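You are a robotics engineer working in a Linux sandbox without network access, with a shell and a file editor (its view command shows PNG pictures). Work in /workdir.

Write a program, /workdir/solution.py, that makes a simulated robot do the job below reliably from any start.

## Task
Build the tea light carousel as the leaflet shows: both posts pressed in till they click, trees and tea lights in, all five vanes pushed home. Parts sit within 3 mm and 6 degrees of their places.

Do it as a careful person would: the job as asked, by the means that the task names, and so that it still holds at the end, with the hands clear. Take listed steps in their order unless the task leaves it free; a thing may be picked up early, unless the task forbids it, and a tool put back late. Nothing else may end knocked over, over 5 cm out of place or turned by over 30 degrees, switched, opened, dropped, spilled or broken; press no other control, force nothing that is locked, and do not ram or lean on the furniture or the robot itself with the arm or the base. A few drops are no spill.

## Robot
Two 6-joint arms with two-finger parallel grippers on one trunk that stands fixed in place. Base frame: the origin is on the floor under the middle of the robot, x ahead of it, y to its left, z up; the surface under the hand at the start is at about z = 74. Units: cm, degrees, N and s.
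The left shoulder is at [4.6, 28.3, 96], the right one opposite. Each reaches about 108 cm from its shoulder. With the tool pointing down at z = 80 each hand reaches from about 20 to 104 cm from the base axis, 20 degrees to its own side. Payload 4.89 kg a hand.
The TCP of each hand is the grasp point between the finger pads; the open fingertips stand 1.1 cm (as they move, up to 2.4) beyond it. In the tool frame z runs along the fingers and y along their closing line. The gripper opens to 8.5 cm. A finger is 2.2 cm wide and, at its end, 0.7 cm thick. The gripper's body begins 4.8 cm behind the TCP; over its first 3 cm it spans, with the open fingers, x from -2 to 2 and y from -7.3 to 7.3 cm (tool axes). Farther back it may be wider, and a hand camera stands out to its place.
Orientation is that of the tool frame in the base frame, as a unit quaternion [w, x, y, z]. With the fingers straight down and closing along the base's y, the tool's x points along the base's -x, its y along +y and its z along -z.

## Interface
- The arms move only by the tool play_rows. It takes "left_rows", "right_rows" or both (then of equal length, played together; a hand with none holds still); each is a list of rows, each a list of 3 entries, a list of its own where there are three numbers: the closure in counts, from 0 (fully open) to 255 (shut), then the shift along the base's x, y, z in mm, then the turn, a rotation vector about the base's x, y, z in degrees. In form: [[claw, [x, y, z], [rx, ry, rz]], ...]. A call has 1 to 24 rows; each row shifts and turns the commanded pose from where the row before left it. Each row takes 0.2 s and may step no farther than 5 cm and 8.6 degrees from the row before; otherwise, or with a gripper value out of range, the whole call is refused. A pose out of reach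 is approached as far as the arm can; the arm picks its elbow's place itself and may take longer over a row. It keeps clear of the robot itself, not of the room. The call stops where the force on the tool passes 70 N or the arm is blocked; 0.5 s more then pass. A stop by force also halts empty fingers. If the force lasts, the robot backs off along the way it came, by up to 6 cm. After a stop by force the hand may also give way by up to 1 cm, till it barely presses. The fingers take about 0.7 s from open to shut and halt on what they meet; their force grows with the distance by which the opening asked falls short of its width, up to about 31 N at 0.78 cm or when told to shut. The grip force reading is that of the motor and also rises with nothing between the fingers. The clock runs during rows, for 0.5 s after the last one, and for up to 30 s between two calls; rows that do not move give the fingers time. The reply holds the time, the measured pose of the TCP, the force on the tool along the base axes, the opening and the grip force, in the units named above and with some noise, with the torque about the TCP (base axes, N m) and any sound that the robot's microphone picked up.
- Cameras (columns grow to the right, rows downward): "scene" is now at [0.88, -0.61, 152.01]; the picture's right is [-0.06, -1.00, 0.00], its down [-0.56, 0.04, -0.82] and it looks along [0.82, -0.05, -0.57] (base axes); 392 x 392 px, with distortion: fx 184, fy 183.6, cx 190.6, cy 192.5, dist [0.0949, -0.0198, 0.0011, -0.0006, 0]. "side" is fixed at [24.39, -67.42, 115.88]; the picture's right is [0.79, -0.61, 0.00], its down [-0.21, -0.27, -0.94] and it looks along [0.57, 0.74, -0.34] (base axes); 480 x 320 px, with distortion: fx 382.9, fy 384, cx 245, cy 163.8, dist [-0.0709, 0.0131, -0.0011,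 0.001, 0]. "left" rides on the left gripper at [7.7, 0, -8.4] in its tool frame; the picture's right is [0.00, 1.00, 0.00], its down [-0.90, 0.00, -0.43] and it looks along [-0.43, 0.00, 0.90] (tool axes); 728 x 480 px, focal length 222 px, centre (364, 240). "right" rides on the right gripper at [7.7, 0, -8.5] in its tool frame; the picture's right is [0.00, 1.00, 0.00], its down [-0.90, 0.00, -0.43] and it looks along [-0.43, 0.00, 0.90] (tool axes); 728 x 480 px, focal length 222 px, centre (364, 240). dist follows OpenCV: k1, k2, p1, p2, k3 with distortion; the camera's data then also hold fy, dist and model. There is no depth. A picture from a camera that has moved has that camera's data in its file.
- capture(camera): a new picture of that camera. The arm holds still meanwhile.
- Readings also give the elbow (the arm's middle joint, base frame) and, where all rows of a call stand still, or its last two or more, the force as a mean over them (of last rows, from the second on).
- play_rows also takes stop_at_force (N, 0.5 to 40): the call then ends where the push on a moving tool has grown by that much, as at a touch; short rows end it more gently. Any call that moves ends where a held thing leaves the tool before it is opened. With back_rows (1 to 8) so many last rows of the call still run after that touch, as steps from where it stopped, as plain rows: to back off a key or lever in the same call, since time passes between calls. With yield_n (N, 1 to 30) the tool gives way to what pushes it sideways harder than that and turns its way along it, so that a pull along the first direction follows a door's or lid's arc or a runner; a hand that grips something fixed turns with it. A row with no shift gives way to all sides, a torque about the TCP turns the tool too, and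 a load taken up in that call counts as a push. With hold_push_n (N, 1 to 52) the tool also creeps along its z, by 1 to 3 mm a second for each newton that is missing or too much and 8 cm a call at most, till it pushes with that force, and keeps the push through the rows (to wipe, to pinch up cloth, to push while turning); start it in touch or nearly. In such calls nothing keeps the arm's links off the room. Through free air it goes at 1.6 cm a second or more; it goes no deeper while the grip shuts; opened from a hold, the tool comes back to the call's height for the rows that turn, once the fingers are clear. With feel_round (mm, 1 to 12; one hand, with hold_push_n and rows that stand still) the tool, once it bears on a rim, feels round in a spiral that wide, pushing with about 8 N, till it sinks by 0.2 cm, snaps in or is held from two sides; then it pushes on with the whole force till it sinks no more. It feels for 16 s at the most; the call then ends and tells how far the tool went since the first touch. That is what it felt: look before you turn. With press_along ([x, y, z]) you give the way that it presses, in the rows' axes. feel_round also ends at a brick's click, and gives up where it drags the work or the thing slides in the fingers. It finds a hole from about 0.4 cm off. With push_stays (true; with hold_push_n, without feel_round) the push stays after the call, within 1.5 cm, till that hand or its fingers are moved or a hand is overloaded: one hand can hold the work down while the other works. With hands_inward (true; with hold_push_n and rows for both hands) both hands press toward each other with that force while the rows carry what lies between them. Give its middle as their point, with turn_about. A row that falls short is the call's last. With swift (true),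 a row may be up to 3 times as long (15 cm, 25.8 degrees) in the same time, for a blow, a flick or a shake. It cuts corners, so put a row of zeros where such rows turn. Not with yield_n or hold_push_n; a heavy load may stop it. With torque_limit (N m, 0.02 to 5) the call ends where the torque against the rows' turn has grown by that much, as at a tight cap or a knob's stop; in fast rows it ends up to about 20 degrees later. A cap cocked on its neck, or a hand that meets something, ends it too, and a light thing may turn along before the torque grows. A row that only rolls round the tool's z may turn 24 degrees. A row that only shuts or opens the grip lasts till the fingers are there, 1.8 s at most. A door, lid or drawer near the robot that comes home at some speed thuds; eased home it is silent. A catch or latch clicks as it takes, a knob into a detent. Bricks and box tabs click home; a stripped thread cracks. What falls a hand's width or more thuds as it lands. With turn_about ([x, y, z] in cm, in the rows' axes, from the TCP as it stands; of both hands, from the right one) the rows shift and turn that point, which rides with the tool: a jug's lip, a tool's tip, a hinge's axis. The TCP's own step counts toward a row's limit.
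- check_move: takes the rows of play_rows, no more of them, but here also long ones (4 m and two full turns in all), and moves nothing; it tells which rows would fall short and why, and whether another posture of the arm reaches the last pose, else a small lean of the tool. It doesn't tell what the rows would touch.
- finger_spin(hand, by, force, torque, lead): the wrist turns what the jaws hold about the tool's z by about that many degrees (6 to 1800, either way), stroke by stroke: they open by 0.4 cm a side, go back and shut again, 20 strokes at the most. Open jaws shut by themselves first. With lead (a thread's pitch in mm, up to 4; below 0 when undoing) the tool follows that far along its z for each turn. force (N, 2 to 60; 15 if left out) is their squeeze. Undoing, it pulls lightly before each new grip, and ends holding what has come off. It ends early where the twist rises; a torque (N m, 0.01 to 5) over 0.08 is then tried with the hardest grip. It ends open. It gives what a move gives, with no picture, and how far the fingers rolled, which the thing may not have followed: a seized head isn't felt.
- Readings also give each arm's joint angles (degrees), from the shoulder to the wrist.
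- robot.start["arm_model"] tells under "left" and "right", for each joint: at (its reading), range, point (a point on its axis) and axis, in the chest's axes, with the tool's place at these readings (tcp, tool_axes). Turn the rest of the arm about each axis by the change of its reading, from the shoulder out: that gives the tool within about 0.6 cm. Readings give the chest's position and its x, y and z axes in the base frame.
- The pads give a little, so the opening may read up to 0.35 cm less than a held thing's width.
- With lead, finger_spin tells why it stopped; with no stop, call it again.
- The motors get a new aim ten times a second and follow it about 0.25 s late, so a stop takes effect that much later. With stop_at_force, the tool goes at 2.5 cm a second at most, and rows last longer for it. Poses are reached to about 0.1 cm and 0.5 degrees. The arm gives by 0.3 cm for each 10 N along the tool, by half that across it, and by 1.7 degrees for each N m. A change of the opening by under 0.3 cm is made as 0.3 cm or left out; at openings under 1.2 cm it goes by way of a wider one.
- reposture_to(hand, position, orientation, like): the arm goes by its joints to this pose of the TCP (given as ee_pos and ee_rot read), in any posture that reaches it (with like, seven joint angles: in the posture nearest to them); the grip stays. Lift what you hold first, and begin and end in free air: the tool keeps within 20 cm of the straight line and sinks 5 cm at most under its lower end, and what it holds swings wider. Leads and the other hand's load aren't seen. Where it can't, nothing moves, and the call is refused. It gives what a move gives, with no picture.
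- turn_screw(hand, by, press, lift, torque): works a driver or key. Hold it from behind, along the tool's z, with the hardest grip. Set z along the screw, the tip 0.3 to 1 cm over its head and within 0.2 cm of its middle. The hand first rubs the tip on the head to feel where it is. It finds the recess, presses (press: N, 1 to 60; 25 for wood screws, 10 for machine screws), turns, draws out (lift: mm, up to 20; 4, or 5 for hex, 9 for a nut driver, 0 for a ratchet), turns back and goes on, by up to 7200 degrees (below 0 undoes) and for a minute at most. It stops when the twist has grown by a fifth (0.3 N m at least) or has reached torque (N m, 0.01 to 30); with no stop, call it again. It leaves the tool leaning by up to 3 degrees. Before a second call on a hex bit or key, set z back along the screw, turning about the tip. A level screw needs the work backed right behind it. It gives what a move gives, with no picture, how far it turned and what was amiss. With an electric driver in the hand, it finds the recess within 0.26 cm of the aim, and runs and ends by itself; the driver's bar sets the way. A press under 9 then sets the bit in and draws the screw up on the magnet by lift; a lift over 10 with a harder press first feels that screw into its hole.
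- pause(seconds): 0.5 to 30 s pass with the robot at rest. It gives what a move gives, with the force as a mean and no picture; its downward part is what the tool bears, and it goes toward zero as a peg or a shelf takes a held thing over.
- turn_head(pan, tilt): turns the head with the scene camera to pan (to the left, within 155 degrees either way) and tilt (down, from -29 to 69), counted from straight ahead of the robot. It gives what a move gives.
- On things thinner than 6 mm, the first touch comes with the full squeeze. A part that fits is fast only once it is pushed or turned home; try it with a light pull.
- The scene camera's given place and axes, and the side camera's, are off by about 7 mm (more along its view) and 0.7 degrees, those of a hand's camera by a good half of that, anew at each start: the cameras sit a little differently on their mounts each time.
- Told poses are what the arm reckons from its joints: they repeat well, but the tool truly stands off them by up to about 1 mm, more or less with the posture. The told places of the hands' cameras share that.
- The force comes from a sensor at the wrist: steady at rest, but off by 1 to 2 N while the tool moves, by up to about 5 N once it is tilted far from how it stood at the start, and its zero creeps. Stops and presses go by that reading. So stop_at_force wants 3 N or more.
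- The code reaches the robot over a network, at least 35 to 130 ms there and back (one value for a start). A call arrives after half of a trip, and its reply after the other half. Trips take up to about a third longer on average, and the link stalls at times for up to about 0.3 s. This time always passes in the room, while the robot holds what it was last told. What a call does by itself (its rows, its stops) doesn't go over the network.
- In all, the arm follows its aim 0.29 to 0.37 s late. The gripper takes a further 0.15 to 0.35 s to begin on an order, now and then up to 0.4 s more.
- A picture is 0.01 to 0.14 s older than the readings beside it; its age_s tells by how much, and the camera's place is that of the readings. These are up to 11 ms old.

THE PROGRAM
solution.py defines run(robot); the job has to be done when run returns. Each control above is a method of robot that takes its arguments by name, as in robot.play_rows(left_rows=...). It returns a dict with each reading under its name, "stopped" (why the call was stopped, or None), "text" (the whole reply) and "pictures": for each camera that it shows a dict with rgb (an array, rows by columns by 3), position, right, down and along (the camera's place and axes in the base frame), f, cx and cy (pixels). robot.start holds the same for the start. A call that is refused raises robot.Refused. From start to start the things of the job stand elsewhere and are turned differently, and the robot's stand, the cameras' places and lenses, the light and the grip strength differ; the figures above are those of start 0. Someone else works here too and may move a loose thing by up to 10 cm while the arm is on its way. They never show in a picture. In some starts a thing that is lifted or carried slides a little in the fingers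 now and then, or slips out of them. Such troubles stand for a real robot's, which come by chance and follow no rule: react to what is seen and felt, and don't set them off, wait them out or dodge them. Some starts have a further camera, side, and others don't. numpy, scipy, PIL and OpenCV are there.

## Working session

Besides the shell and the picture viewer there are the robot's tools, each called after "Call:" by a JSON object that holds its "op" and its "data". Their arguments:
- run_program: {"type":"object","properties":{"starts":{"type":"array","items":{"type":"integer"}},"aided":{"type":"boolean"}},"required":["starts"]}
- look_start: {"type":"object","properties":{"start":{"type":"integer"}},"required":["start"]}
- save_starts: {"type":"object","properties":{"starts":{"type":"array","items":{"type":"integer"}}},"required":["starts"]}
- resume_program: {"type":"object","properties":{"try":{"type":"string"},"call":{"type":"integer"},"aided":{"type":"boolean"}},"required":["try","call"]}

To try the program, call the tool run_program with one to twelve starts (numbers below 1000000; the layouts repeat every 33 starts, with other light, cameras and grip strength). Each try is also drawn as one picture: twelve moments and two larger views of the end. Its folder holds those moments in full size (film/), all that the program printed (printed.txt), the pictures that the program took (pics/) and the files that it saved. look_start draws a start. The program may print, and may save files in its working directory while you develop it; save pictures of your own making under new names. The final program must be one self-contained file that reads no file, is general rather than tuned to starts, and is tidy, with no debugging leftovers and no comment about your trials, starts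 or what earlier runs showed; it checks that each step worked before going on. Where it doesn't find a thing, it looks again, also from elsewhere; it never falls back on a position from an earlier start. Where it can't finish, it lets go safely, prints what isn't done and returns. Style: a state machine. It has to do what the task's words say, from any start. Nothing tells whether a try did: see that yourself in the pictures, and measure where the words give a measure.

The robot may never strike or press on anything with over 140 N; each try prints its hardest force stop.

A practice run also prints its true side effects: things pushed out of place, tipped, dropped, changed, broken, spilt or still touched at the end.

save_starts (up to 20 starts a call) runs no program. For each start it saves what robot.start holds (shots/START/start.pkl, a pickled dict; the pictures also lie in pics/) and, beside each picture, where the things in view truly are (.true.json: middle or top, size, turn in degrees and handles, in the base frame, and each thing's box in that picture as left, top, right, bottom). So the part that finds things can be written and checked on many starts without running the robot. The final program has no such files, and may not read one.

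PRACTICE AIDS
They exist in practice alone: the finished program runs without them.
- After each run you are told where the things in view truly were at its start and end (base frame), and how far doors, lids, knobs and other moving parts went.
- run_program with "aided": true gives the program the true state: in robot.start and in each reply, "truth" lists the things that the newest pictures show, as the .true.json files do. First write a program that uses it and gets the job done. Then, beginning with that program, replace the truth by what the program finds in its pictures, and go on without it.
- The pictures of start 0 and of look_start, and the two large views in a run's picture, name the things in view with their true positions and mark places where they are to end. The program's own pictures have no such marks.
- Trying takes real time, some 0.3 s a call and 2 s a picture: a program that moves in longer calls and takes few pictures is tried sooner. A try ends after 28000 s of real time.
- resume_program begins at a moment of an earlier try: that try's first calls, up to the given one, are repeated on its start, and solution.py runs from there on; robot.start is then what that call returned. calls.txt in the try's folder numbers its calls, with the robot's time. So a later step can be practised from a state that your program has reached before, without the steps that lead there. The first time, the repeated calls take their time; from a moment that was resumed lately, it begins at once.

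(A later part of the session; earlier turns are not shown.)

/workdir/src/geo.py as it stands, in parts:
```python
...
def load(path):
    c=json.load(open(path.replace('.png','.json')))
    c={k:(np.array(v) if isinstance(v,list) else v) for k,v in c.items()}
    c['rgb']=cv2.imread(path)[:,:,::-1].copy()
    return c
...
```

```bash
cd /workdir; ls runs/004_start0 runs/004_start0/pics; cat runs/004_start0/calls.txt | head -50 | cut -c1-150
```

```text
runs/004_start0:
calls.txt
film
film.png
pics
printed.txt
solution.py

runs/004_start0/pics:
000_left.json
000_left.png
000_right.json
000_right.png
000_scene.json
000_scene.png
000_side.json
000_side.png
005_right.json
005_right.png
007_right.json
007_right.png
009_right.json
009_right.png
011_right.json
011_right.png
013_right.json
013_right.png
016_right.json
016_right.png
018_right.json
018_right.png
020_right.json
020_right.png
022_right.json
022_right.png
027_right.json
027_right.png
030_right.json
030_right.png
032_right.json
032_right.png
034_right.json
034_right.png
038_left.json
038_left.png
040_left.json
040_left.png
042_left.json
042_left.png
045_left.json
045_left.png
1 1.6 s play_rows
2 4.1 s play_rows
3 5.4 s play_rows
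4 5.5 s capture
5 6.5 s play_rows
6 6.6 s capture
7 7.5 s play_rows
8 7.6 s capture
9 8.5 s play_rows
10 8.6 s capture
11 9.6 s play_rows
12 9.7 s capture
13 10.8 s play_rows
14 10.9 s capture
15 12.4 s play_rows
16 12.5 s capture
17 13.9 s play_rows
18 14.0 s capture
19 15.0 s play_rows
20 15.1 s capture
21 16.8 s play_rows
22 18.6 s play_rows
23 20.1 s play_rows
24 20.2 s capture
25 21.8 s play_rows
26 21.9 s capture
27 23.4 s play_rows
28 23.5 s capture
29 25.7 s play_rows
30 25.8 s capture
31 27.9 s play_rows
32 29.8 s play_rows
33 29.9 s capture
34 31.3 s play_rows
35 31.4 s capture
36 32.7 s play_rows
37 32.8 s capture
38 34.3 s play_rows
39 34.4 s capture
```

```bash
cd /workdir; python3 -c "
import cv2,numpy as np
def g(n): return cv2.imread(f'runs/004_start0/pics/{n}.png')[::-1,::-1]
cv2.imwrite('v/a.png',np.vstack([np.hstack([g('005_right'),g('016_right')]),np.hstack([g('018_right'),g('020_right')])]))
"
```

```text
(no output)
```

View /workdir/v/a.png

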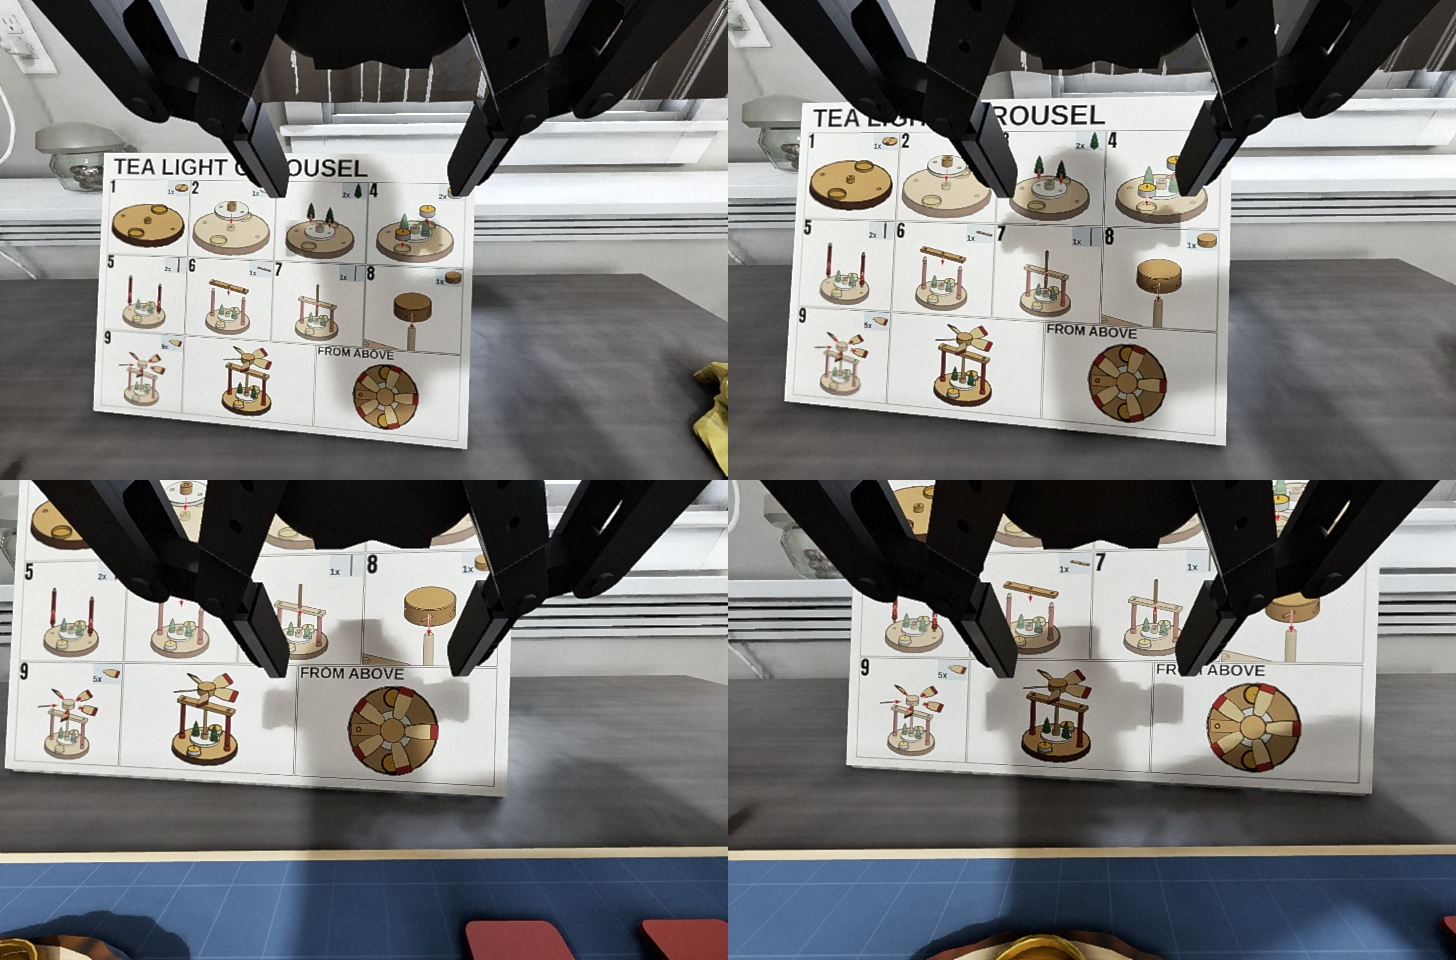

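```bash
cd /workdir; python3 -c "
import cv2,numpy as np
def g(n): return cv2.imread(f'runs/004_start0/pics/{n}.png')[::-1,::-1]
a=cv2.resize(g('016_right')[125:225,70:500],None,fx=3.5,fy=3.5,interpolation=cv2.INTER_CUBIC)
b=cv2.resize(g('018_right')[70:300,20:450],None,fx=3.5,fy=3.5,interpolation=cv2.INTER_CUBIC)
cv2.imwrite('v/a.png',np.vstack([a,b]))
def g(n): return cv2.imread(f'runs/004_start0/pics/{n}.png')
cv2.imwrite('v/b.png',np.vstack([np.hstack([g('027_right'),g('030_right')]),np.hstack([g('032_right'),g('034_right')]),np.hstack([g('040_left'),g('042_left')])]))
"
```

```text
(no output)
```

View /workdir/v/a.png

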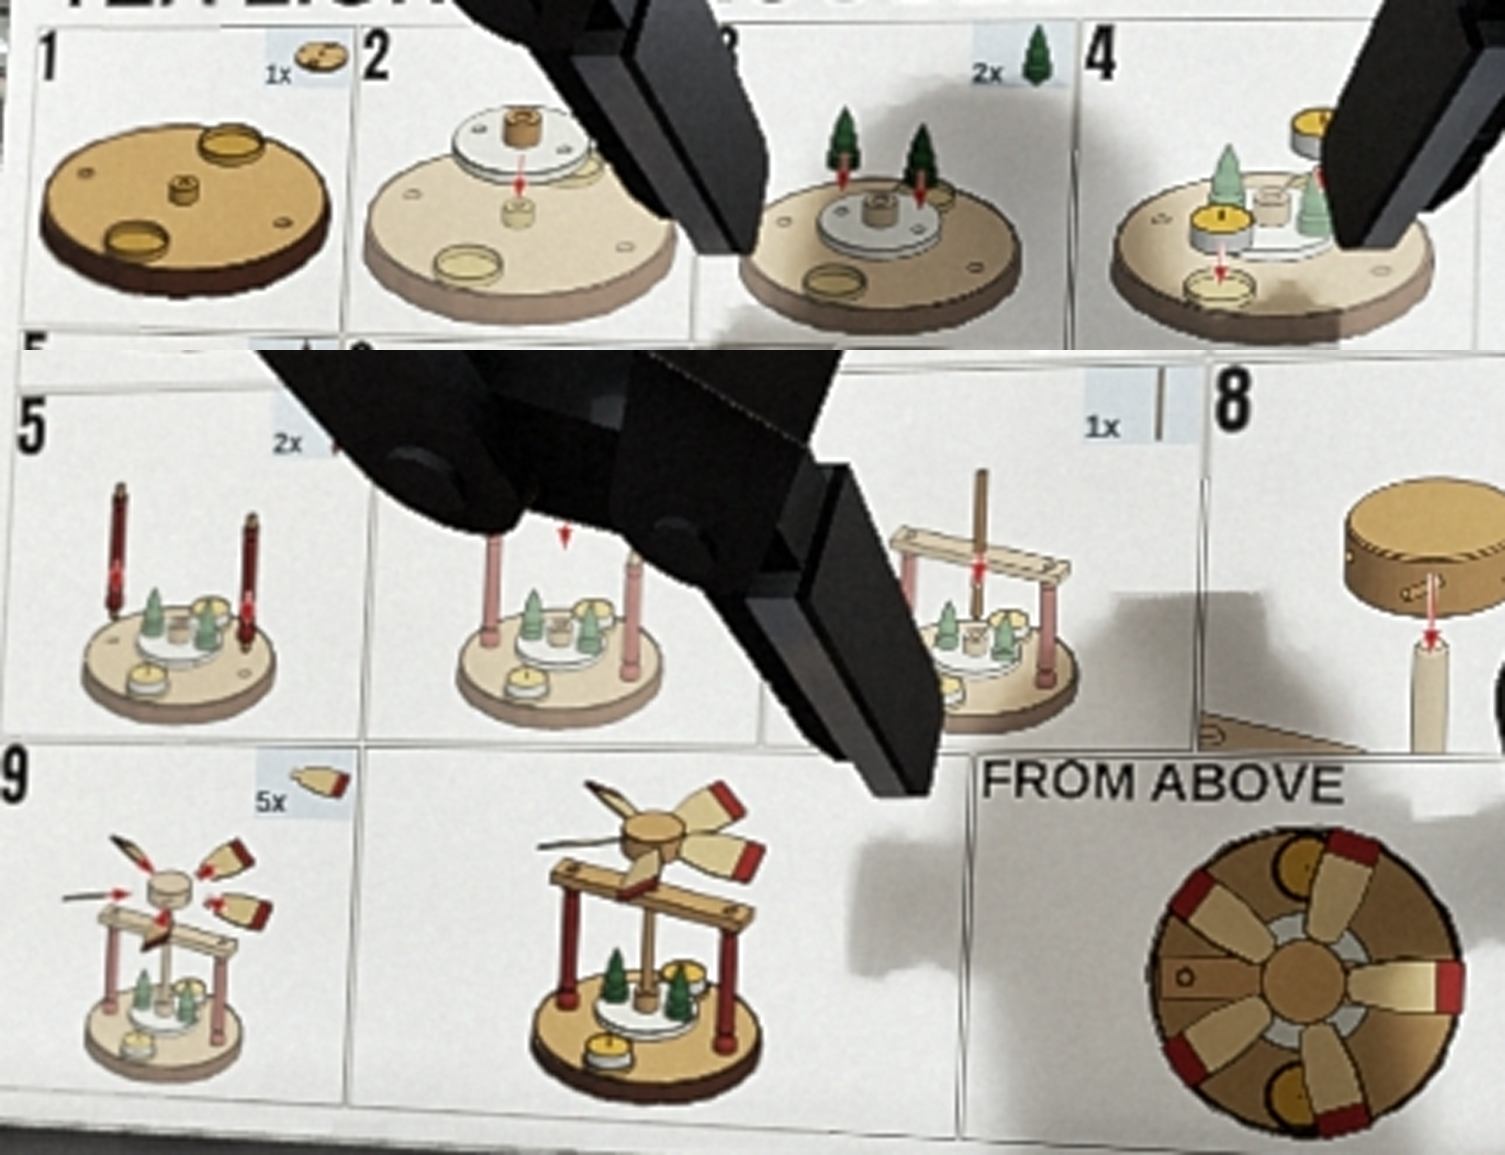

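View /workdir/v/b.png

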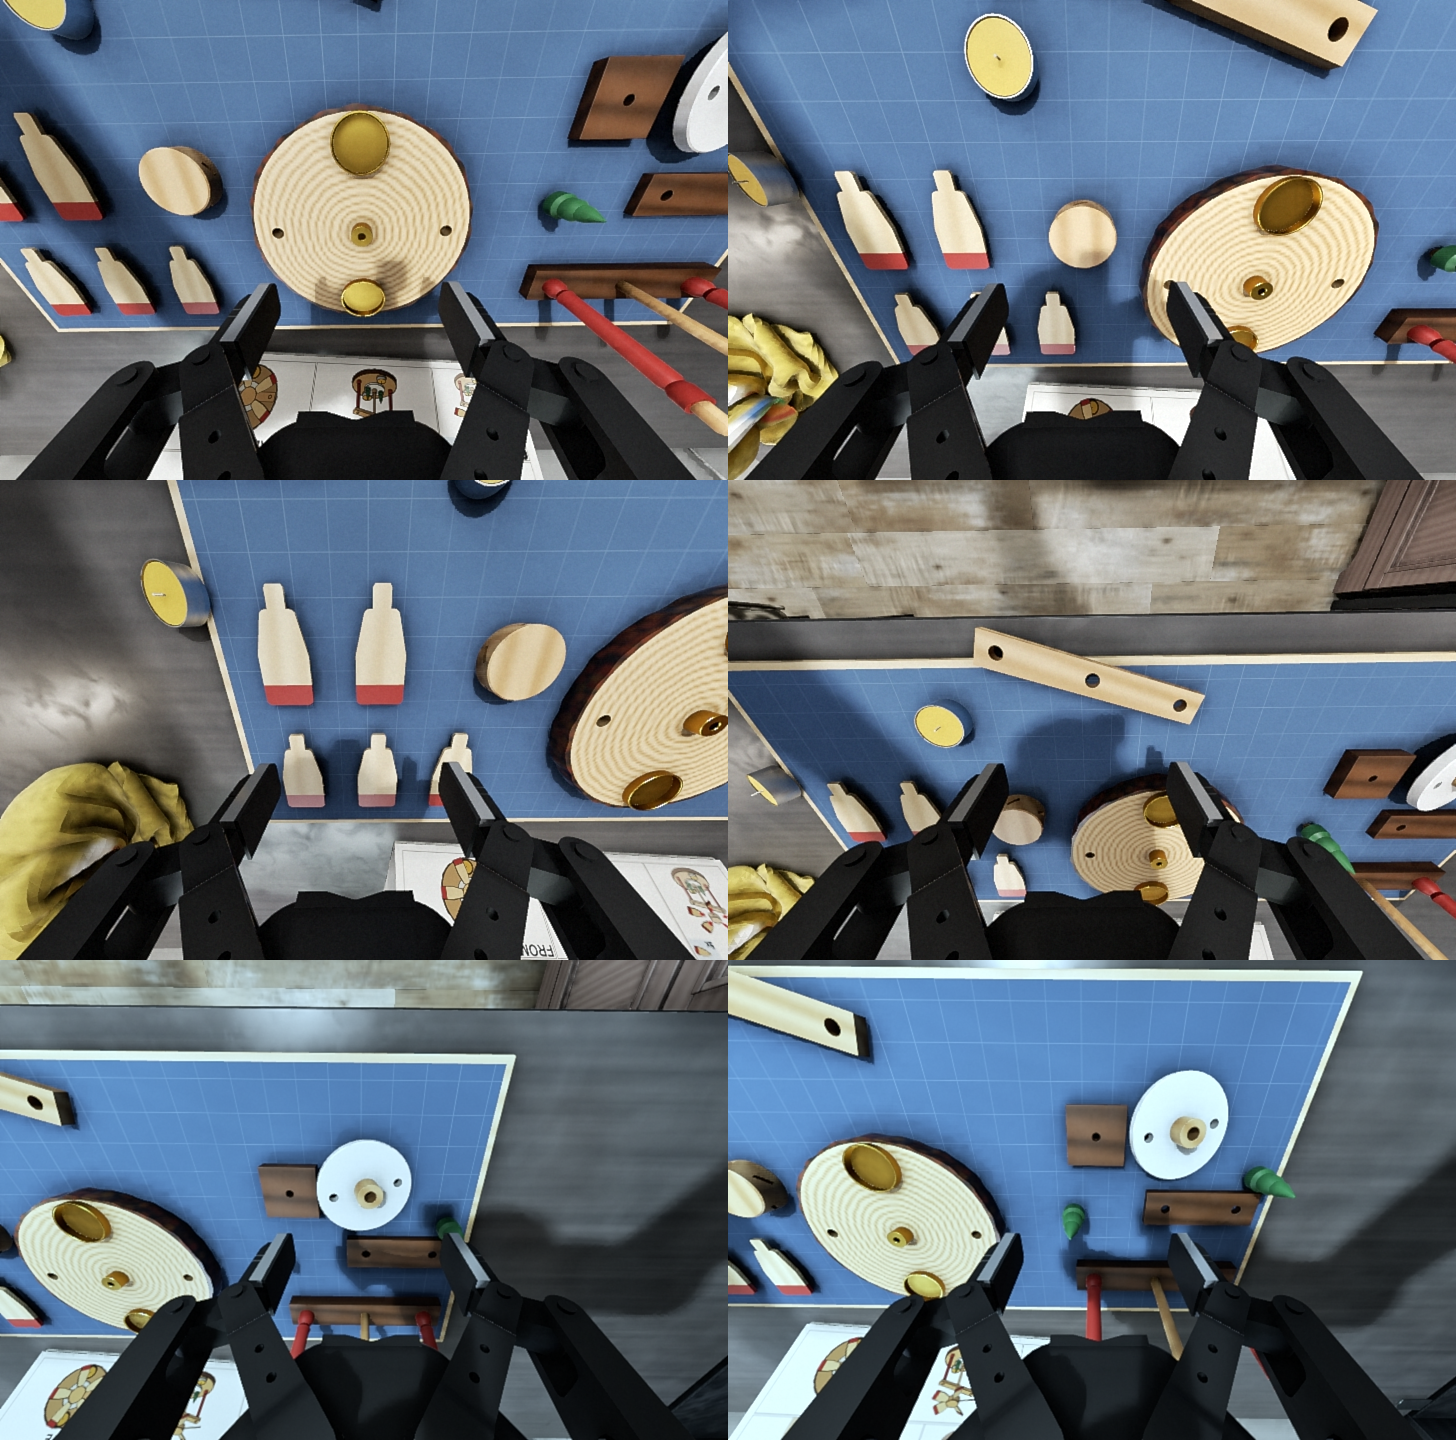

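View /workdir/runs/004_start0/film.png

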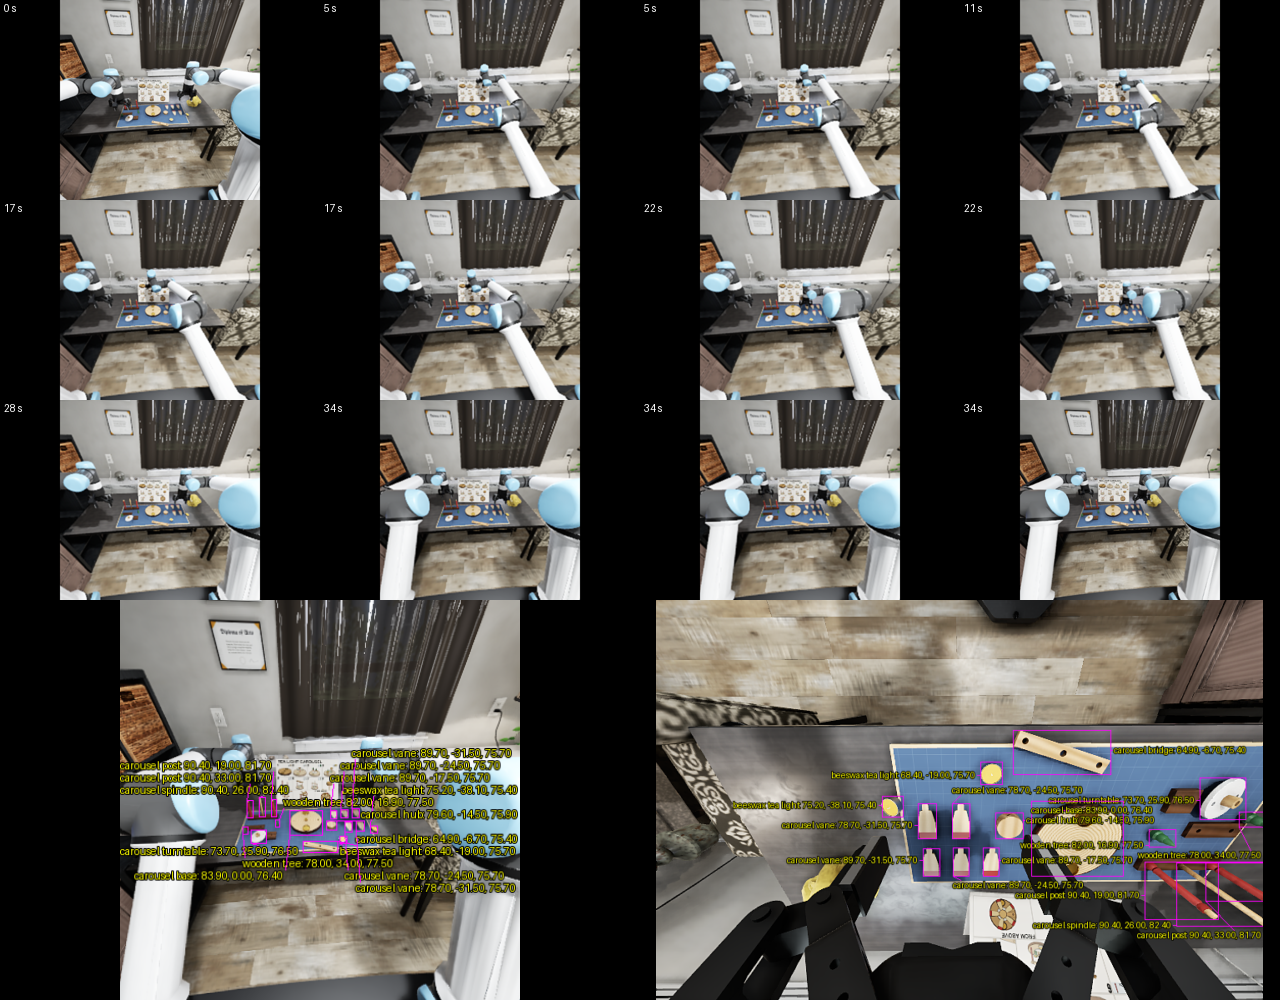

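```bash
cd /workdir; ls runs/004_start0/film; python3 -c "
import cv2,glob
for f in sorted(glob.glob('runs/004_start0/film/*.png')): print(f,cv2.imread(f).shape)"
```

```text
00_0s.png
01_5s.png
02_5s.png
03_11s.png
04_17s.png
05_17s.png
06_22s.png
07_22s.png
08_28s.png
09_34s.png
10_34s.png
11_34s.png
runs/004_start0/film/00_0s.png (400, 640, 3)
runs/004_start0/film/01_5s.png (400, 640, 3)
runs/004_start0/film/02_5s.png (400, 640, 3)
runs/004_start0/film/03_11s.png (400, 640, 3)
runs/004_start0/film/04_17s.png (400, 640, 3)
runs/004_start0/film/05_17s.png (400, 640, 3)
runs/004_start0/film/06_22s.png (400, 640, 3)
runs/004_start0/film/07_22s.png (400, 640, 3)
runs/004_start0/film/08_28s.png (400, 640, 3)
runs/004_start0/film/09_34s.png (400, 640, 3)
runs/004_start0/film/10_34s.png (400, 640, 3)
runs/004_start0/film/11_34s.png (400, 640, 3)
```

```bash
cd /workdir; cat > src/x_lib.py <<'EOF'
import numpy as np, json, pickle
from scipy.spatial.transform import Rotation as Rot
def quat(q): return Rot.from_quat([q[1],q[2],q[3],q[0]])
DOWN=Rot.from_matrix(np.diag([-1.,1,-1]))
def ori(yaw=0,pitch=0,roll=0): return Rot.from_euler('z',yaw,degrees=True)*Rot.from_euler('y',-pitch,degrees=True)*DOWN*Rot.from_euler('z',roll,degrees=True)
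def short(r,h):
    return '%s t%.1f p%s f%s tq%s w%.2f g%.1f stop=%s'%(h[0],r['time'],r[h+'_ee_pos'],r[h+'_force'],r[h+'_torque'],r[h+'_width'],r[h+'_grip_force'],r['stopped'])
STD=('time','left_','right_','chest','head','left joints','right joints')
def extra(r): return ' | '.join(l for l in r['text'].split('\n') if not l.startswith(STD))
class A:
    def __init__(s,robot,claw=None):
        s.r=robot; s.last=robot.start; s.claw=claw or {'left':0,'right':0}; s.log=[]; s.v=False
        if 'left_ee_pos' not in s.last: s.last=robot.pause(seconds=0.5)
    def pose(s,h): return np.array(s.last[h+'_ee_pos']),quat(s.last[h+'_ee_rot'])
    def rows(s,h,rows,**k):
        for i in range(0,len(rows),24):
            s.last=s.r.play_rows(**{h+'_rows':rows[i:i+24]},**k)
            if s.v or extra(s.last) or s.last['stopped']: print('   ',short(s.last,h),extra(s.last))
            if s.last['stopped']: break
        return s.last
    def move(s,h,p,R=None,step=4.,**k):
        p0,R0=s.pose(h); R=R0 if R is None else R
        d=np.array(p)-p0; w=np.degrees((R*R0.inv()).as_rotvec())
        n=int(max(1,np.ceil(np.linalg.norm(d)/step),np.ceil(np.linalg.norm(w)/8.)))
        return s.rows(h,[[s.claw[h],list(d*10/n),list(w/n)]]*n,**k)
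    def rel(s,h,d,**k): return s.move(h,s.pose(h)[0]+np.array(d),**k)
    def grip(s,h,c,n=2):
        s.claw[h]=c; return s.rows(h,[[c,[0,0,0],[0,0,0]]]*n)
    def snap(s,h,name):
        r=s.r.capture(camera=h); p=r['pictures'][h]
        s.log.append(dict(name=name,hand=h,pic=p,read={k:v for k,v in s.last.items() if k not in('pictures',)},truth=r.get('truth')))
        return p
    def save(s): pickle.dump(s.log,open('log.pkl','wb'))
    def look(s,h,target,yaw,pitch,dist,name,up=12,over=92):
        R=ori(yaw,pitch)
        a=np.radians(25.5-up)
        d=R.apply([-np.sin(a),0,np.cos(a)])
        p=np.array(target)-dist*d-R.apply([7.7,0,-8.4])
        p0,_=s.pose(h)
        s.move(h,[p0[0],p0[1],max(p0[2],over)]); s.move(h,[p[0],p[1],max(p[2],over)],R); s.move(h,p,R,stop_at_force=None) if 0 else s.move(h,p,R)
        print(name,np.round(p,1),short(s.last,h))
        return s.snap(h,name)
EOF
cat > src/x2.py <<'EOF'
def run(robot):
    a=A(robot)
    print(robot.check_move(right_rows=[[0,[100,0,0],[0,0,0]],[0,[500,0,0],[0,0,0]]]))
    for c in (0,60,120,180,220,255):
        a.grip('right',c,3); print(c,short(a.last,'right')); a.snap('right','claw%d'%c)
    a.grip('right',0)
    a.look('right',[79.6,-14.5,75.9],0,45,10,'hub0',over=88)
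    a.look('right',[79.6,-14.5,75.9],-30,45,10,'hub1',over=86)
    a.look('right',[78.7,-28,75.7],0,50,11,'vane0',over=86)
    a.look('right',[78.7,-31.5,75.7],70,50,11,'vane1',over=88)
    a.look('right',[68.4,-19,75.7],0,50,10,'light',over=88)
    a.look('right',[83.9,0,77],0,35,10,'base0',over=88)
    a.look('right',[83.9,0,77],0,-12,13,'base1',over=88)
    a.move('right',[70,-10,95]);a.move('right',[66,-30,100],ori())
    a.look('left',[73.7,25.9,76.5],0,50,11,'turn0',over=88)
    a.look('left',[73.7,25.9,76.5],-45,50,11,'turn1',over=88)
    a.look('left',[82,16.9,77.5],20,45,11,'tree0',over=88)
    a.look('left',[90.4,26,82],0,55,17,'posts',over=88)
    a.save()
EOF
cat src/x_lib.py src/x2.py > solution.py
```

```text
(no output)
```

Call:
{"op": "run_program", "data": {"starts": [0]}}

```text
start 0: the program ran to its end; ended at 65 s after 60 calls; force stops 0; side effects: none; picture: runs/005_start0/film.png
truly, at the start (base frame, cm): carousel turntable middle [73.7, 25.9, 76.5], turned 100.0 degrees; wooden tree middle [78.0, 34.0, 77.5], turned 178.0 degrees; beeswax tea light middle [68.4, -19.0, 75.7], turned -90.0 degrees; wooden tree middle [82.0, 16.9, 77.5], turned 5.0 degrees; beeswax tea light middle [75.2, -38.1, 75.4], turned 61.0 degrees; carousel bridge middle [64.9, -6.7, 75.4], turned -107.0 degrees; carousel spindle middle [90.4, 26.0, 82.4], turned -90.0 degrees; carousel hub middle [79.6, -14.5, 75.9], turned -176.0 degrees; carousel vane middle [89.7, -17.5, 75.7], turned 0.0 degrees; carousel vane middle [89.7, -24.5, 75.7], turned 0.0 degrees; carousel vane middle [89.7, -31.5, 75.7], turned 0.0 degrees; carousel vane middle [78.7, -24.5, 75.7], turned 0.0 degrees; carousel vane middle [78.7, -31.5, 75.7], turned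 0.0 degrees; carousel post middle [90.4, 33.0, 81.7], turned -90.0 degrees; carousel post middle [90.4, 19.0, 81.7], turned -90.0 degrees; carousel project board middle [80.4, 0.0, 75.1], turned -90.0 degrees
truly, at the end (base frame, cm): carousel turntable middle [73.7, 25.9, 76.5], turned 100.0 degrees; wooden tree middle [78.0, 34.0, 77.5], turned 178.0 degrees; beeswax tea light middle [68.4, -19.0, 75.7], turned -90.0 degrees; wooden tree middle [82.0, 16.9, 77.5], turned 5.0 degrees; beeswax tea light middle [75.2, -38.1, 75.4], turned 61.0 degrees; carousel bridge middle [64.9, -6.7, 75.4], turned -107.0 degrees; carousel spindle middle [90.4, 26.0, 82.4], turned -90.0 degrees; carousel hub middle [79.6, -14.5, 75.9], turned -176.0 degrees; carousel vane middle [89.7, -17.5, 75.7], turned 0.0 degrees; carousel vane middle [89.7, -24.5, 75.7], turned 0.0 degrees; carousel vane middle [89.7, -31.5, 75.7], turned 0.0 degrees; carousel vane middle [78.7, -24.5, 75.7], turned 0.0 degrees; carousel vane middle [78.7, -31.5, 75.7], turned 0.0 degrees; carousel post middle [90.4, 33.0, 81.7], turned -90.0 degrees; carousel post middle [90.4, 19.0, 81.7], turned -90.0 degrees; carousel base middle [83.9, 0.0, 76.4], turned -90.0 degrees
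t': 'row 2 (row 2: joint 3 at its end (1 is at the shoulder); short by 32.9 cm and 0.0 degrees; no clear posture reaches the last pose from here)', 'pictures': {}}
0 r t1.4 p[63.28, -27.85, 105.49] f[0.1, -0.1, 0.0] tq[0.02, 0.02, 0.0] w8.51 g0.1 stop=None
60 r t3.3 p[63.28, -27.85, 105.49] f[0.1, -0.1, -0.1] tq[0.01, 0.02, 0.0] w6.51 g0.1 stop=None
120 r t5.1 p[63.28, -27.85, 105.49] f[0.1, 0.0, 0.0] tq[0.0, 0.01, -0.01] w4.53 g0.0 stop=None
180 r t7.2 p[63.28, -27.85, 105.49] f[0.0, 0.0, 0.1] tq[0.01, 0.0, 0.0] w2.53 g0.0 stop=None
220 r t9.0 p[63.28, -27.85, 105.49] f[0.1, -0.2, 0.0] tq[0.03, 0.01, 0.0] w1.13 g0.1 stop=None
255 r t10.8 p[63.28, -27.85, 105.49] f[0.0, 0.0, -0.1] tq[0.0, 0.01, -0.01] w0.00 g22.5 stop=None
hub0 [ 82.5 -14.5  80.6] r t17.4 p[82.51, -14.49, 80.65] f[-0.2, -0.8, 0.8] tq[0.09, 0.07, 0.1] w8.49 g0.1 stop=None
hub1 [ 82.1 -15.9  80.6] r t21.4 p[82.15, -15.96, 80.63] f[-0.7, 0.2, 1.3] tq[0.06, 0.03, 0.04] w8.49 g0.1 stop=None
vane0 [ 80.2 -28.   81.1] r t25.4 p[80.17, -27.96, 81.02] f[0.1, -1.1, 0.3] tq[0.12, 0.04, 0.15] w8.49 g0.1 stop=None
vane1 [ 79.2 -30.1  81.1] r t30.4 p[79.25, -30.05, 81.2] f[1.3, -1.2, -1.7] tq[0.26, 0.09, 0.17] w8.49 g0.0 stop=None
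light [ 70.8 -19.   80.7] r t35.3 p[70.87, -18.98, 80.66] f[0.1, -1.0, 0.5] tq[0.1, 0.07, 0.12] w8.49 g0.0 stop=None
base0 [87.5  0.  81.2] r t39.8 p[87.59, -0.03, 81.19] f[-0.6, -0.5, 0.6] tq[0.05, 0.01, 0.07] w8.49 g0.1 stop=None
    r t42.8 p[88.57, -0.13, 87.93] f[-0.2, 0.2, 0.0] tq[-0.04, -0.01, 0.01] w8.49 g0.0 stop=None right hand out of reach, approached as far as the arm can: row 5 (row 5: joint 3 at its end (1 is at the shoulder); short by 0.4 cm and 8.0 degrees)
    r t43.7 p[88.58, -0.14, 87.74] f[0.1, -0.2, 0.4] tq[0.02, 0.03, 0.01] w8.49 g0.1 stop=None right hand out of reach, approached as far as the arm can: row 1 (row 1: joint 3 at its end (1 is at the shoulder); short by 3.6 cm and 8.0 degrees)
base1 [89.3  0.  80.2] r t43.7 p[88.58, -0.14, 87.74] f[0.1, -0.2, 0.4] tq[0.02, 0.03, 0.01] w8.49 g0.1 stop=None
turn0 [75.2 25.9 81.9] l t52.0 p[75.26, 25.87, 81.9] f[-1.8, 1.3, 1.6] tq[-0.09, -0.01, -0.13] w8.51 g0.2 stop=None
turn1 [74.8 24.8 81.9] l t56.2 p[74.7, 24.76, 81.93] f[-2.0, 2.5, 1.8] tq[-0.07, -0.05, -0.06] w8.51 g0.1 stop=None
tree0 [83.9 17.6 82.8] l t61.2 p[83.84, 17.57, 82.76] f[0.2, 0.2, 1.6] tq[-0.05, 0.15, -0.01] w8.51 g0.0 stop=None
posts [85.9 26.  89.7] l t64.6 p[85.97, 26.01, 89.62] f[-1.4, 0.7, 2.2] tq[-0.03, 0.1, -0.1] w8.51 g0.1 stop=None
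```

```bash
cd /workdir; ls runs/005_start0; cat > src/mont.py <<'EOF'
import sys,pickle,cv2,numpy as np
def mont(ims,cols,out):
    h=max(i.shape[0] for i in ims);w=max(i.shape[1] for i in ims)
    rows=(len(ims)+cols-1)//cols
    M=np.zeros((rows*h,cols*w,3),np.uint8)
    for k,i in enumerate(ims): M[k//cols*h:k//cols*h+i.shape[0],k%cols*w:k%cols*w+i.shape[1]]=i
    cv2.imwrite(out,M)
def crop(e,box=None,s=1,flip=False):
    im=e['pic']['rgb'][:,:,::-1]
    if box: im=im[box[1]:box[3],box[0]:box[2]]
    if flip: im=im[::-1,::-1]
    im=cv2.resize(np.ascontiguousarray(im),None,fx=s,fy=s,interpolation=cv2.INTER_CUBIC if s>=1 else cv2.INTER_AREA)
    cv2.putText(im,e['name'],(3,14),0,0.5,(0,255,255),1)
    return im
def L(run): 
    import glob
    return pickle.load(open(glob.glob('/workdir/runs/%03d_*/log.pkl'%run)[0],'rb'))
EOF
python3 - <<'EOF'
import sys; sys.path.insert(0,'src')
from mont import *
l=L(5); d={e['name']:e for e in l}
mont([crop(d[n],(244,100,484,270),2.2,True) for n in ['hub0','hub1','vane0','vane1','light','base0','turn0','turn1','tree0']],3,'v/a.png')
mont([crop(d[n],(164,200,564,480),1) for n in ['claw0','claw60','claw120','claw180','claw220','claw255']]+[crop(d['posts'],(164,50,564,330),1,True)],4,'v/b.png')
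EOF
```

```text
calls.txt
film
film.png
log.pkl
pics
printed.txt
solution.py
```

View /workdir/v/a.png

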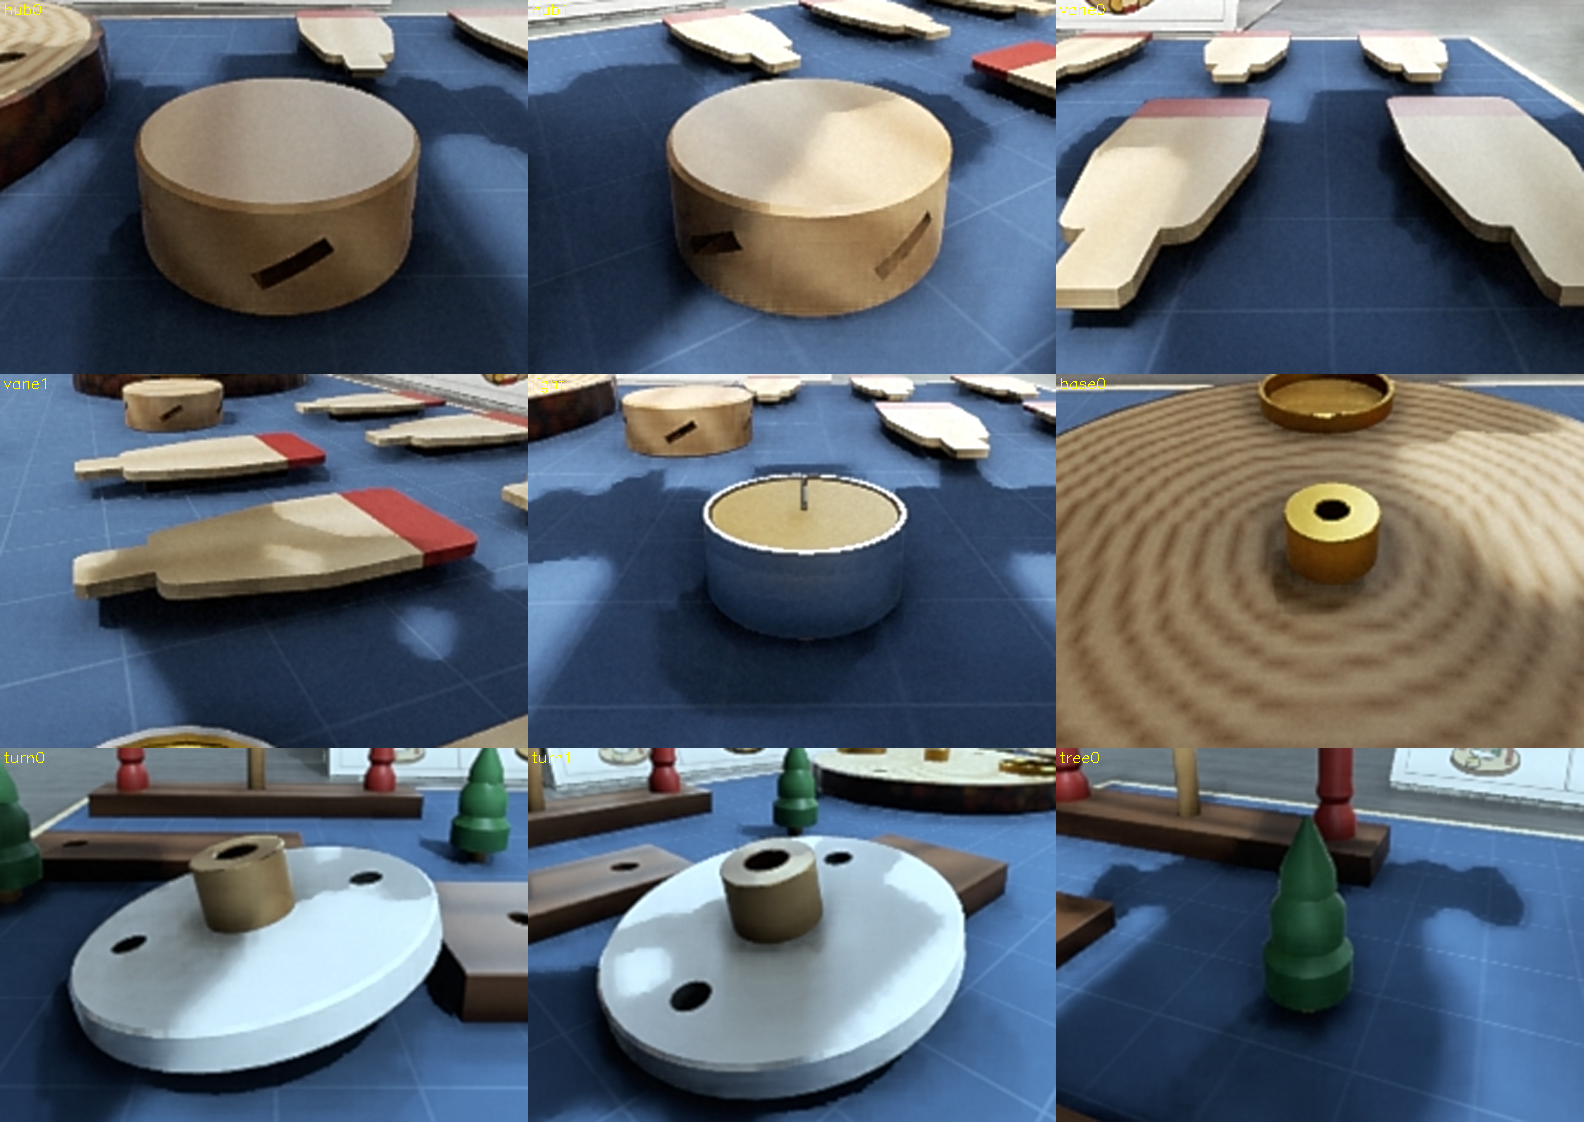

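View /workdir/v/b.png

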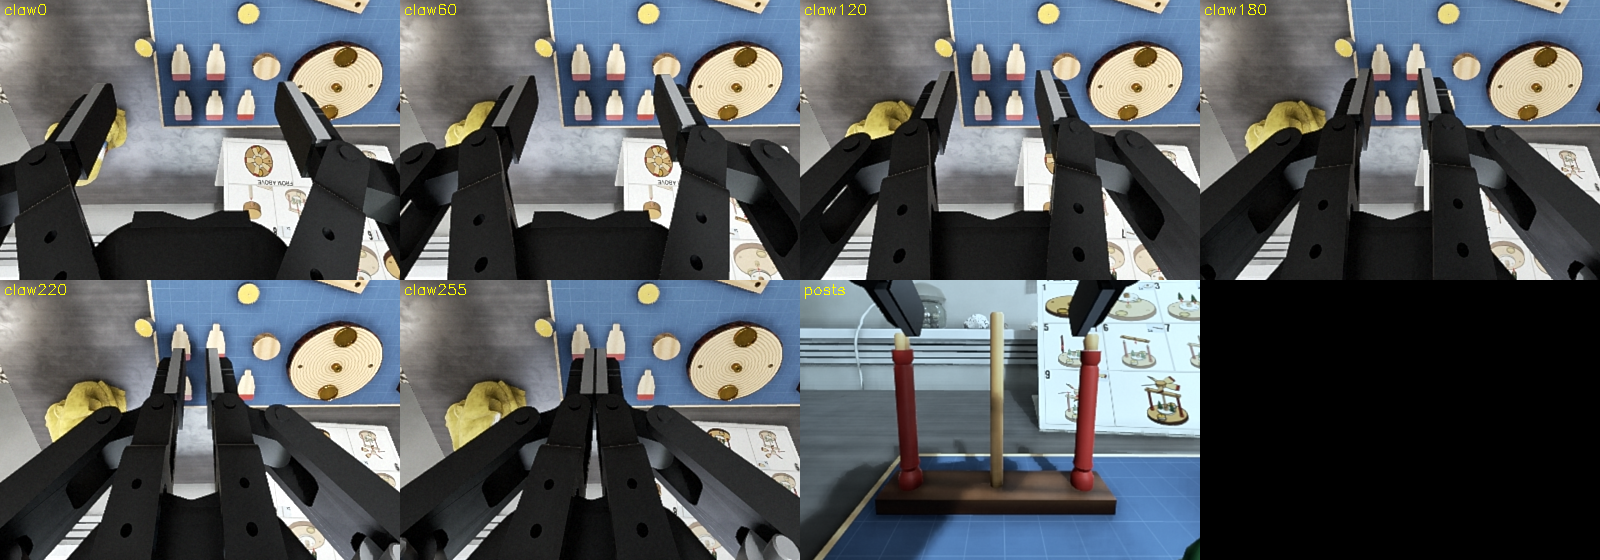

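```bash
cd /workdir; cat > src/t_ik.py <<'EOF'
import sys,pickle,numpy as np
sys.path.insert(0,'src')
from mont import L
from x_lib import *
st=pickle.load(open('shots/0/start.pkl','rb'))
class Kin:
    def __init__(s,start,h):
        m=start['arm_model'][h]; keep=[0,1,3,4,5,6]
        C=np.array(start['chest axes']).T; c=np.array(start['chest position'])
        P=np.array(m['point'])[keep]@C.T+c; A=np.array(m['axis'])[keep]@C.T
        s.A=A/np.linalg.norm(A,axis=1)[:,None]; s.P=P; s.q0=np.array(m['at'])[keep]; s.range=np.array(m['range'])[keep]
        s.tcp=C@np.array(m['tcp'])+c; s.R=Rot.from_matrix(C@np.array(m['tool_axes']).T).as_matrix()
    def fk(s,q):
        R=np.eye(3);t=np.zeros(3);pts=[]
        for a,p,d in zip(s.A,s.P,np.radians(q-s.q0)):
            pts.append(R@p+t)
            r=Rot.from_rotvec(a*d).as_matrix(); t=t+R@(p-r@p); R=R@r
        return R@s.tcp+t,R@s.R,np.array(pts)
for e in L(5):
    h=e['hand'];k=Kin(st,h); r=e['read']; q=np.array(r[h+'_joint angles'])[[0,1,3,4,5,6]]
    p,R,pts=k.fk(q); Rq=quat(r[h+'_ee_rot'])
    pc=e['pic']; Rc=np.array([pc['right'],pc['down'],pc['along']]).T
    print(e['name'],q,np.round(p-r[h+'_ee_pos'],2),np.round(np.degrees((Rot.from_matrix(R)*Rq.inv()).as_rotvec()),2),np.round(Rq.inv().apply(pc['position']-r[h+'_ee_pos']),3),np.round(Rq.inv().apply(pc['along']),4),pc['age_s'])
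print(pc['position'],pc['right'],r['left_ee_rot'])
for s in range(0,32,3):
    st=pickle.load(open(f'shots/{s}/start.pkl','rb')); o=[]
    for h in('left','right'):
        pc=st['pictures'][h];Rq=quat(st[h+'_ee_rot']); k=Kin(st,h)
        o+=[pc['f'],pc['cx'],pc['cy'],np.round(Rq.inv().apply(pc['position']-st[h+'_ee_pos']),2),np.round(Rq.inv().apply(pc['along']),3),st[h+'_ee_pos']]
    print(s,*o,list(st['pictures']))
EOF
python3 src/t_ik.py
```

```text
claw0 [  0.7  12.3  89.2 101.4  90.    0.7] [-0.04 -0.06 -0.01] [-0.   -0.01 -0.01] [ 7.737  0.04  -8.395] [-0.4328  0.0011  0.9014] 0.122
claw60 [  0.7  12.3  89.2 101.4  90.    0.7] [-0.04 -0.06 -0.01] [-0.   -0.01 -0.01] [ 7.737  0.04  -8.395] [-0.4328  0.0012  0.9014] 0.099
claw120 [  0.7  12.3  89.2 101.4  90.    0.7] [-0.04 -0.06 -0.01] [-0.   -0.01 -0.01] [ 7.737  0.04  -8.395] [-0.4328  0.0012  0.9014] 0.098
claw180 [  0.7  12.3  89.2 101.4  90.    0.7] [-0.04 -0.06 -0.01] [-0.   -0.01 -0.01] [ 7.737  0.04  -8.395] [-0.4328  0.0012  0.9014] 0.111
claw220 [  0.7  12.3  89.2 101.4  90.    0.7] [-0.04 -0.06 -0.01] [-0.   -0.01 -0.01] [ 7.737  0.04  -8.395] [-0.4328  0.0012  0.9014] 0.114
claw255 [  0.7  12.3  89.2 101.4  90.    0.7] [-0.04 -0.06 -0.01] [-0.   -0.01 -0.01] [ 7.737  0.04  -8.395] [-0.4328  0.0012  0.9014] 0.094
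hub0 [ 12.9  52.1  91.5 188.2  98.9   9. ] [-0.01 -0.09 -0.11] [ 0.04 -0.    0.  ] [ 7.779  0.021 -8.397] [-0.4328  0.0021  0.9015] 0.122
hub1 [ 18.5  53.8  83.4 170.4 122.2  39. ] [ 0.03 -0.03  0.04] [-0.02 -0.04  0.02] [ 7.791  0.021 -8.447] [-0.4312  0.0018  0.9022] 0.111
vane0 [  0.7  48.7 104.8 203.6  90.7   0.3] [ 0.05 -0.04  0.09] [-0.01 -0.04  0.06] [ 7.725  0.013 -8.414] [-0.4314  0.0023  0.9022] 0.116
vane1 [-16.2  45.6  94.1 144.4  40.1 -83.8] [-0.06  0.01 -0.08] [0.03 0.01 0.09] [ 7.75   0.049 -8.344] [-4.315e-01  7.000e-04  9.022e-01] 0.124
light [ 11.4  45.9 114.8 210.1  98.7   7.2] [ 0.   -0.01 -0.07] [-0.05  0.1  -0.09] [ 7.762  0.012 -8.396] [-0.4312 -0.001   0.9023] 0.109
base0 [ 22.1  60.9  62.  156.1 102.5  18.4] [-0.03 -0.05 -0.12] [-0.09  0.06  0.04] [ 7.786  0.021 -8.387] [-4.326e-01  8.000e-04  9.016e-01] 0.109
base1 [18.8 78.6  1.1 83.2 90.9 18.6] [ 0.   -0.    0.12] [ 0.04 -0.04  0.05] [ 7.745  0.039 -8.386] [-0.4308  0.001   0.9024] 0.124
turn0 [  3.   45.1 112.5 207.6  92.2   1.9] [-0.01  0.   -0.04] [0.02 0.03 0.05] [ 7.767 -0.04  -8.417] [-0.432   0.001   0.9018] 0.103
turn1 [ -9.7  42.8 111.4 188.6  51.1 -42.3] [ 0.02 -0.04  0.06] [ 0.05 -0.02 -0.03] [ 7.706 -0.026 -8.377] [-0.43    0.0016  0.9029] 0.123
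tree0 [ 14.9  51.5  86.  176.9 113.9  26.2] [ 0.01 -0.01  0.03] [ 0.13 -0.   -0.06] [ 7.77  -0.045 -8.405] [-0.433   0.      0.9014] 0.092
posts [  2.4  45.6  95.5 196.3  91.9   1.3] [-0.02  0.02  0.  ] [-0.03 -0.03 -0.  ] [ 7.747 -0.042 -8.425] [-4.334e-01  3.000e-04  9.012e-01] 0.105
[74.63 25.99 88.07] [0.0014 1.     0.0012] [0.463, 0.001, 0.886, 0.0]
0 222.5 364.0 240.0 [ 7.72 -0.04 -8.37] [-0.433 -0.001  0.901] [56.5, 23.35, 104.08] 222.5 364.0 240.0 [ 7.73  0.05 -8.39] [-0.433  0.001  0.901] [63.27, -27.87, 105.49] ['scene', 'right', 'left', 'side']
3 222.5 364.0 240.0 [ 7.62  0.03 -8.36] [-0.43  -0.     0.903] [53.65, 16.18, 101.5] 222.5 364.0 240.0 [ 7.71 -0.08 -8.38] [-0.43  -0.001  0.903] [67.88, -30.04, 106.95] ['scene', 'right', 'left', 'side']
6 222.5 364.0 240.0 [ 7.63  0.05 -8.37] [-0.43   0.001  0.903] [62.49, 19.01, 106.23] 222.5 364.0 240.0 [ 7.7  -0.04 -8.38] [-0.429  0.     0.903] [56.37, -32.15, 108.14] ['scene', 'right', 'left', 'side']
9 222.5 364.0 240.0 [ 7.64  0.01 -8.42] [-0.43  -0.002  0.903] [68.53, 36.4, 101.46] 222.5 364.0 240.0 [ 7.72 -0.01 -8.41] [-0.431 -0.002  0.902] [65.32, -31.32, 104.53] ['scene', 'right', 'left', 'side']
12 222.5 364.0 240.0 [ 7.73  0.04 -8.36] [-0.431 -0.001  0.902] [69.3, 33.14, 101.88] 222.5 364.0 240.0 [ 7.64  0.03 -8.39] [-0.432 -0.     0.902] [57.22, -16.95, 109.75] ['scene', 'right', 'left', 'side']
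15 222.5 364.0 240.0 [ 7.6   0.   -8.36] [-0.432  0.002  0.902] [59.12, 21.59, 102.19] 222.5 364.0 240.0 [ 7.71 -0.06 -8.34] [-0.432  0.002  0.902] [50.4, -24.46, 105.24] ['scene', 'right', 'left', 'side']
18 222.5 364.0 240.0 [ 7.63  0.02 -8.37] [-0.43  -0.001  0.903] [48.68, 27.66, 108.85] 222.5 364.0 240.0 [ 7.73 -0.04 -8.39] [-0.429 -0.001  0.903] [60.14, -14.54, 109.11] ['scene', 'right', 'left', 'side']
21 222.5 364.0 240.0 [ 7.68  0.04 -8.39] [-0.429  0.     0.903] [53.97, 33.71, 104.28] 222.5 364.0 240.0 [ 7.65 -0.06 -8.37] [-0.429  0.002  0.903] [62.48, -22.22, 105.4] ['scene', 'right', 'left', 'side']
24 222.5 364.0 240.0 [ 7.64  0.06 -8.33] [-0.432 -0.001  0.902] [66.59, 22.58, 100.79] 222.5 364.0 240.0 [ 7.64 -0.05 -8.41] [-0.431 -0.     0.902] [56.93, -25.76, 104.98] ['scene', 'right', 'left', 'side']
27 222.5 364.0 240.0 [ 7.66 -0.03 -8.4 ] [-0.429  0.     0.903] [60.29, 29.9, 107.81] 222.5 364.0 240.0 [ 7.72  0.   -8.39] [-0.43   0.     0.903] [53.54, -16.6, 102.54] ['scene', 'right', 'left', 'side']
30 222.5 364.0 240.0 [ 7.65 -0.04 -8.39] [-0.43  -0.001  0.903] [65.31, 35.11, 108.01] 222.5 364.0 240.0 [ 7.75  0.01 -8.41] [-0.429 -0.001  0.903] [67.04, -25.67, 99.28] ['scene', 'right', 'left', 'side']
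```

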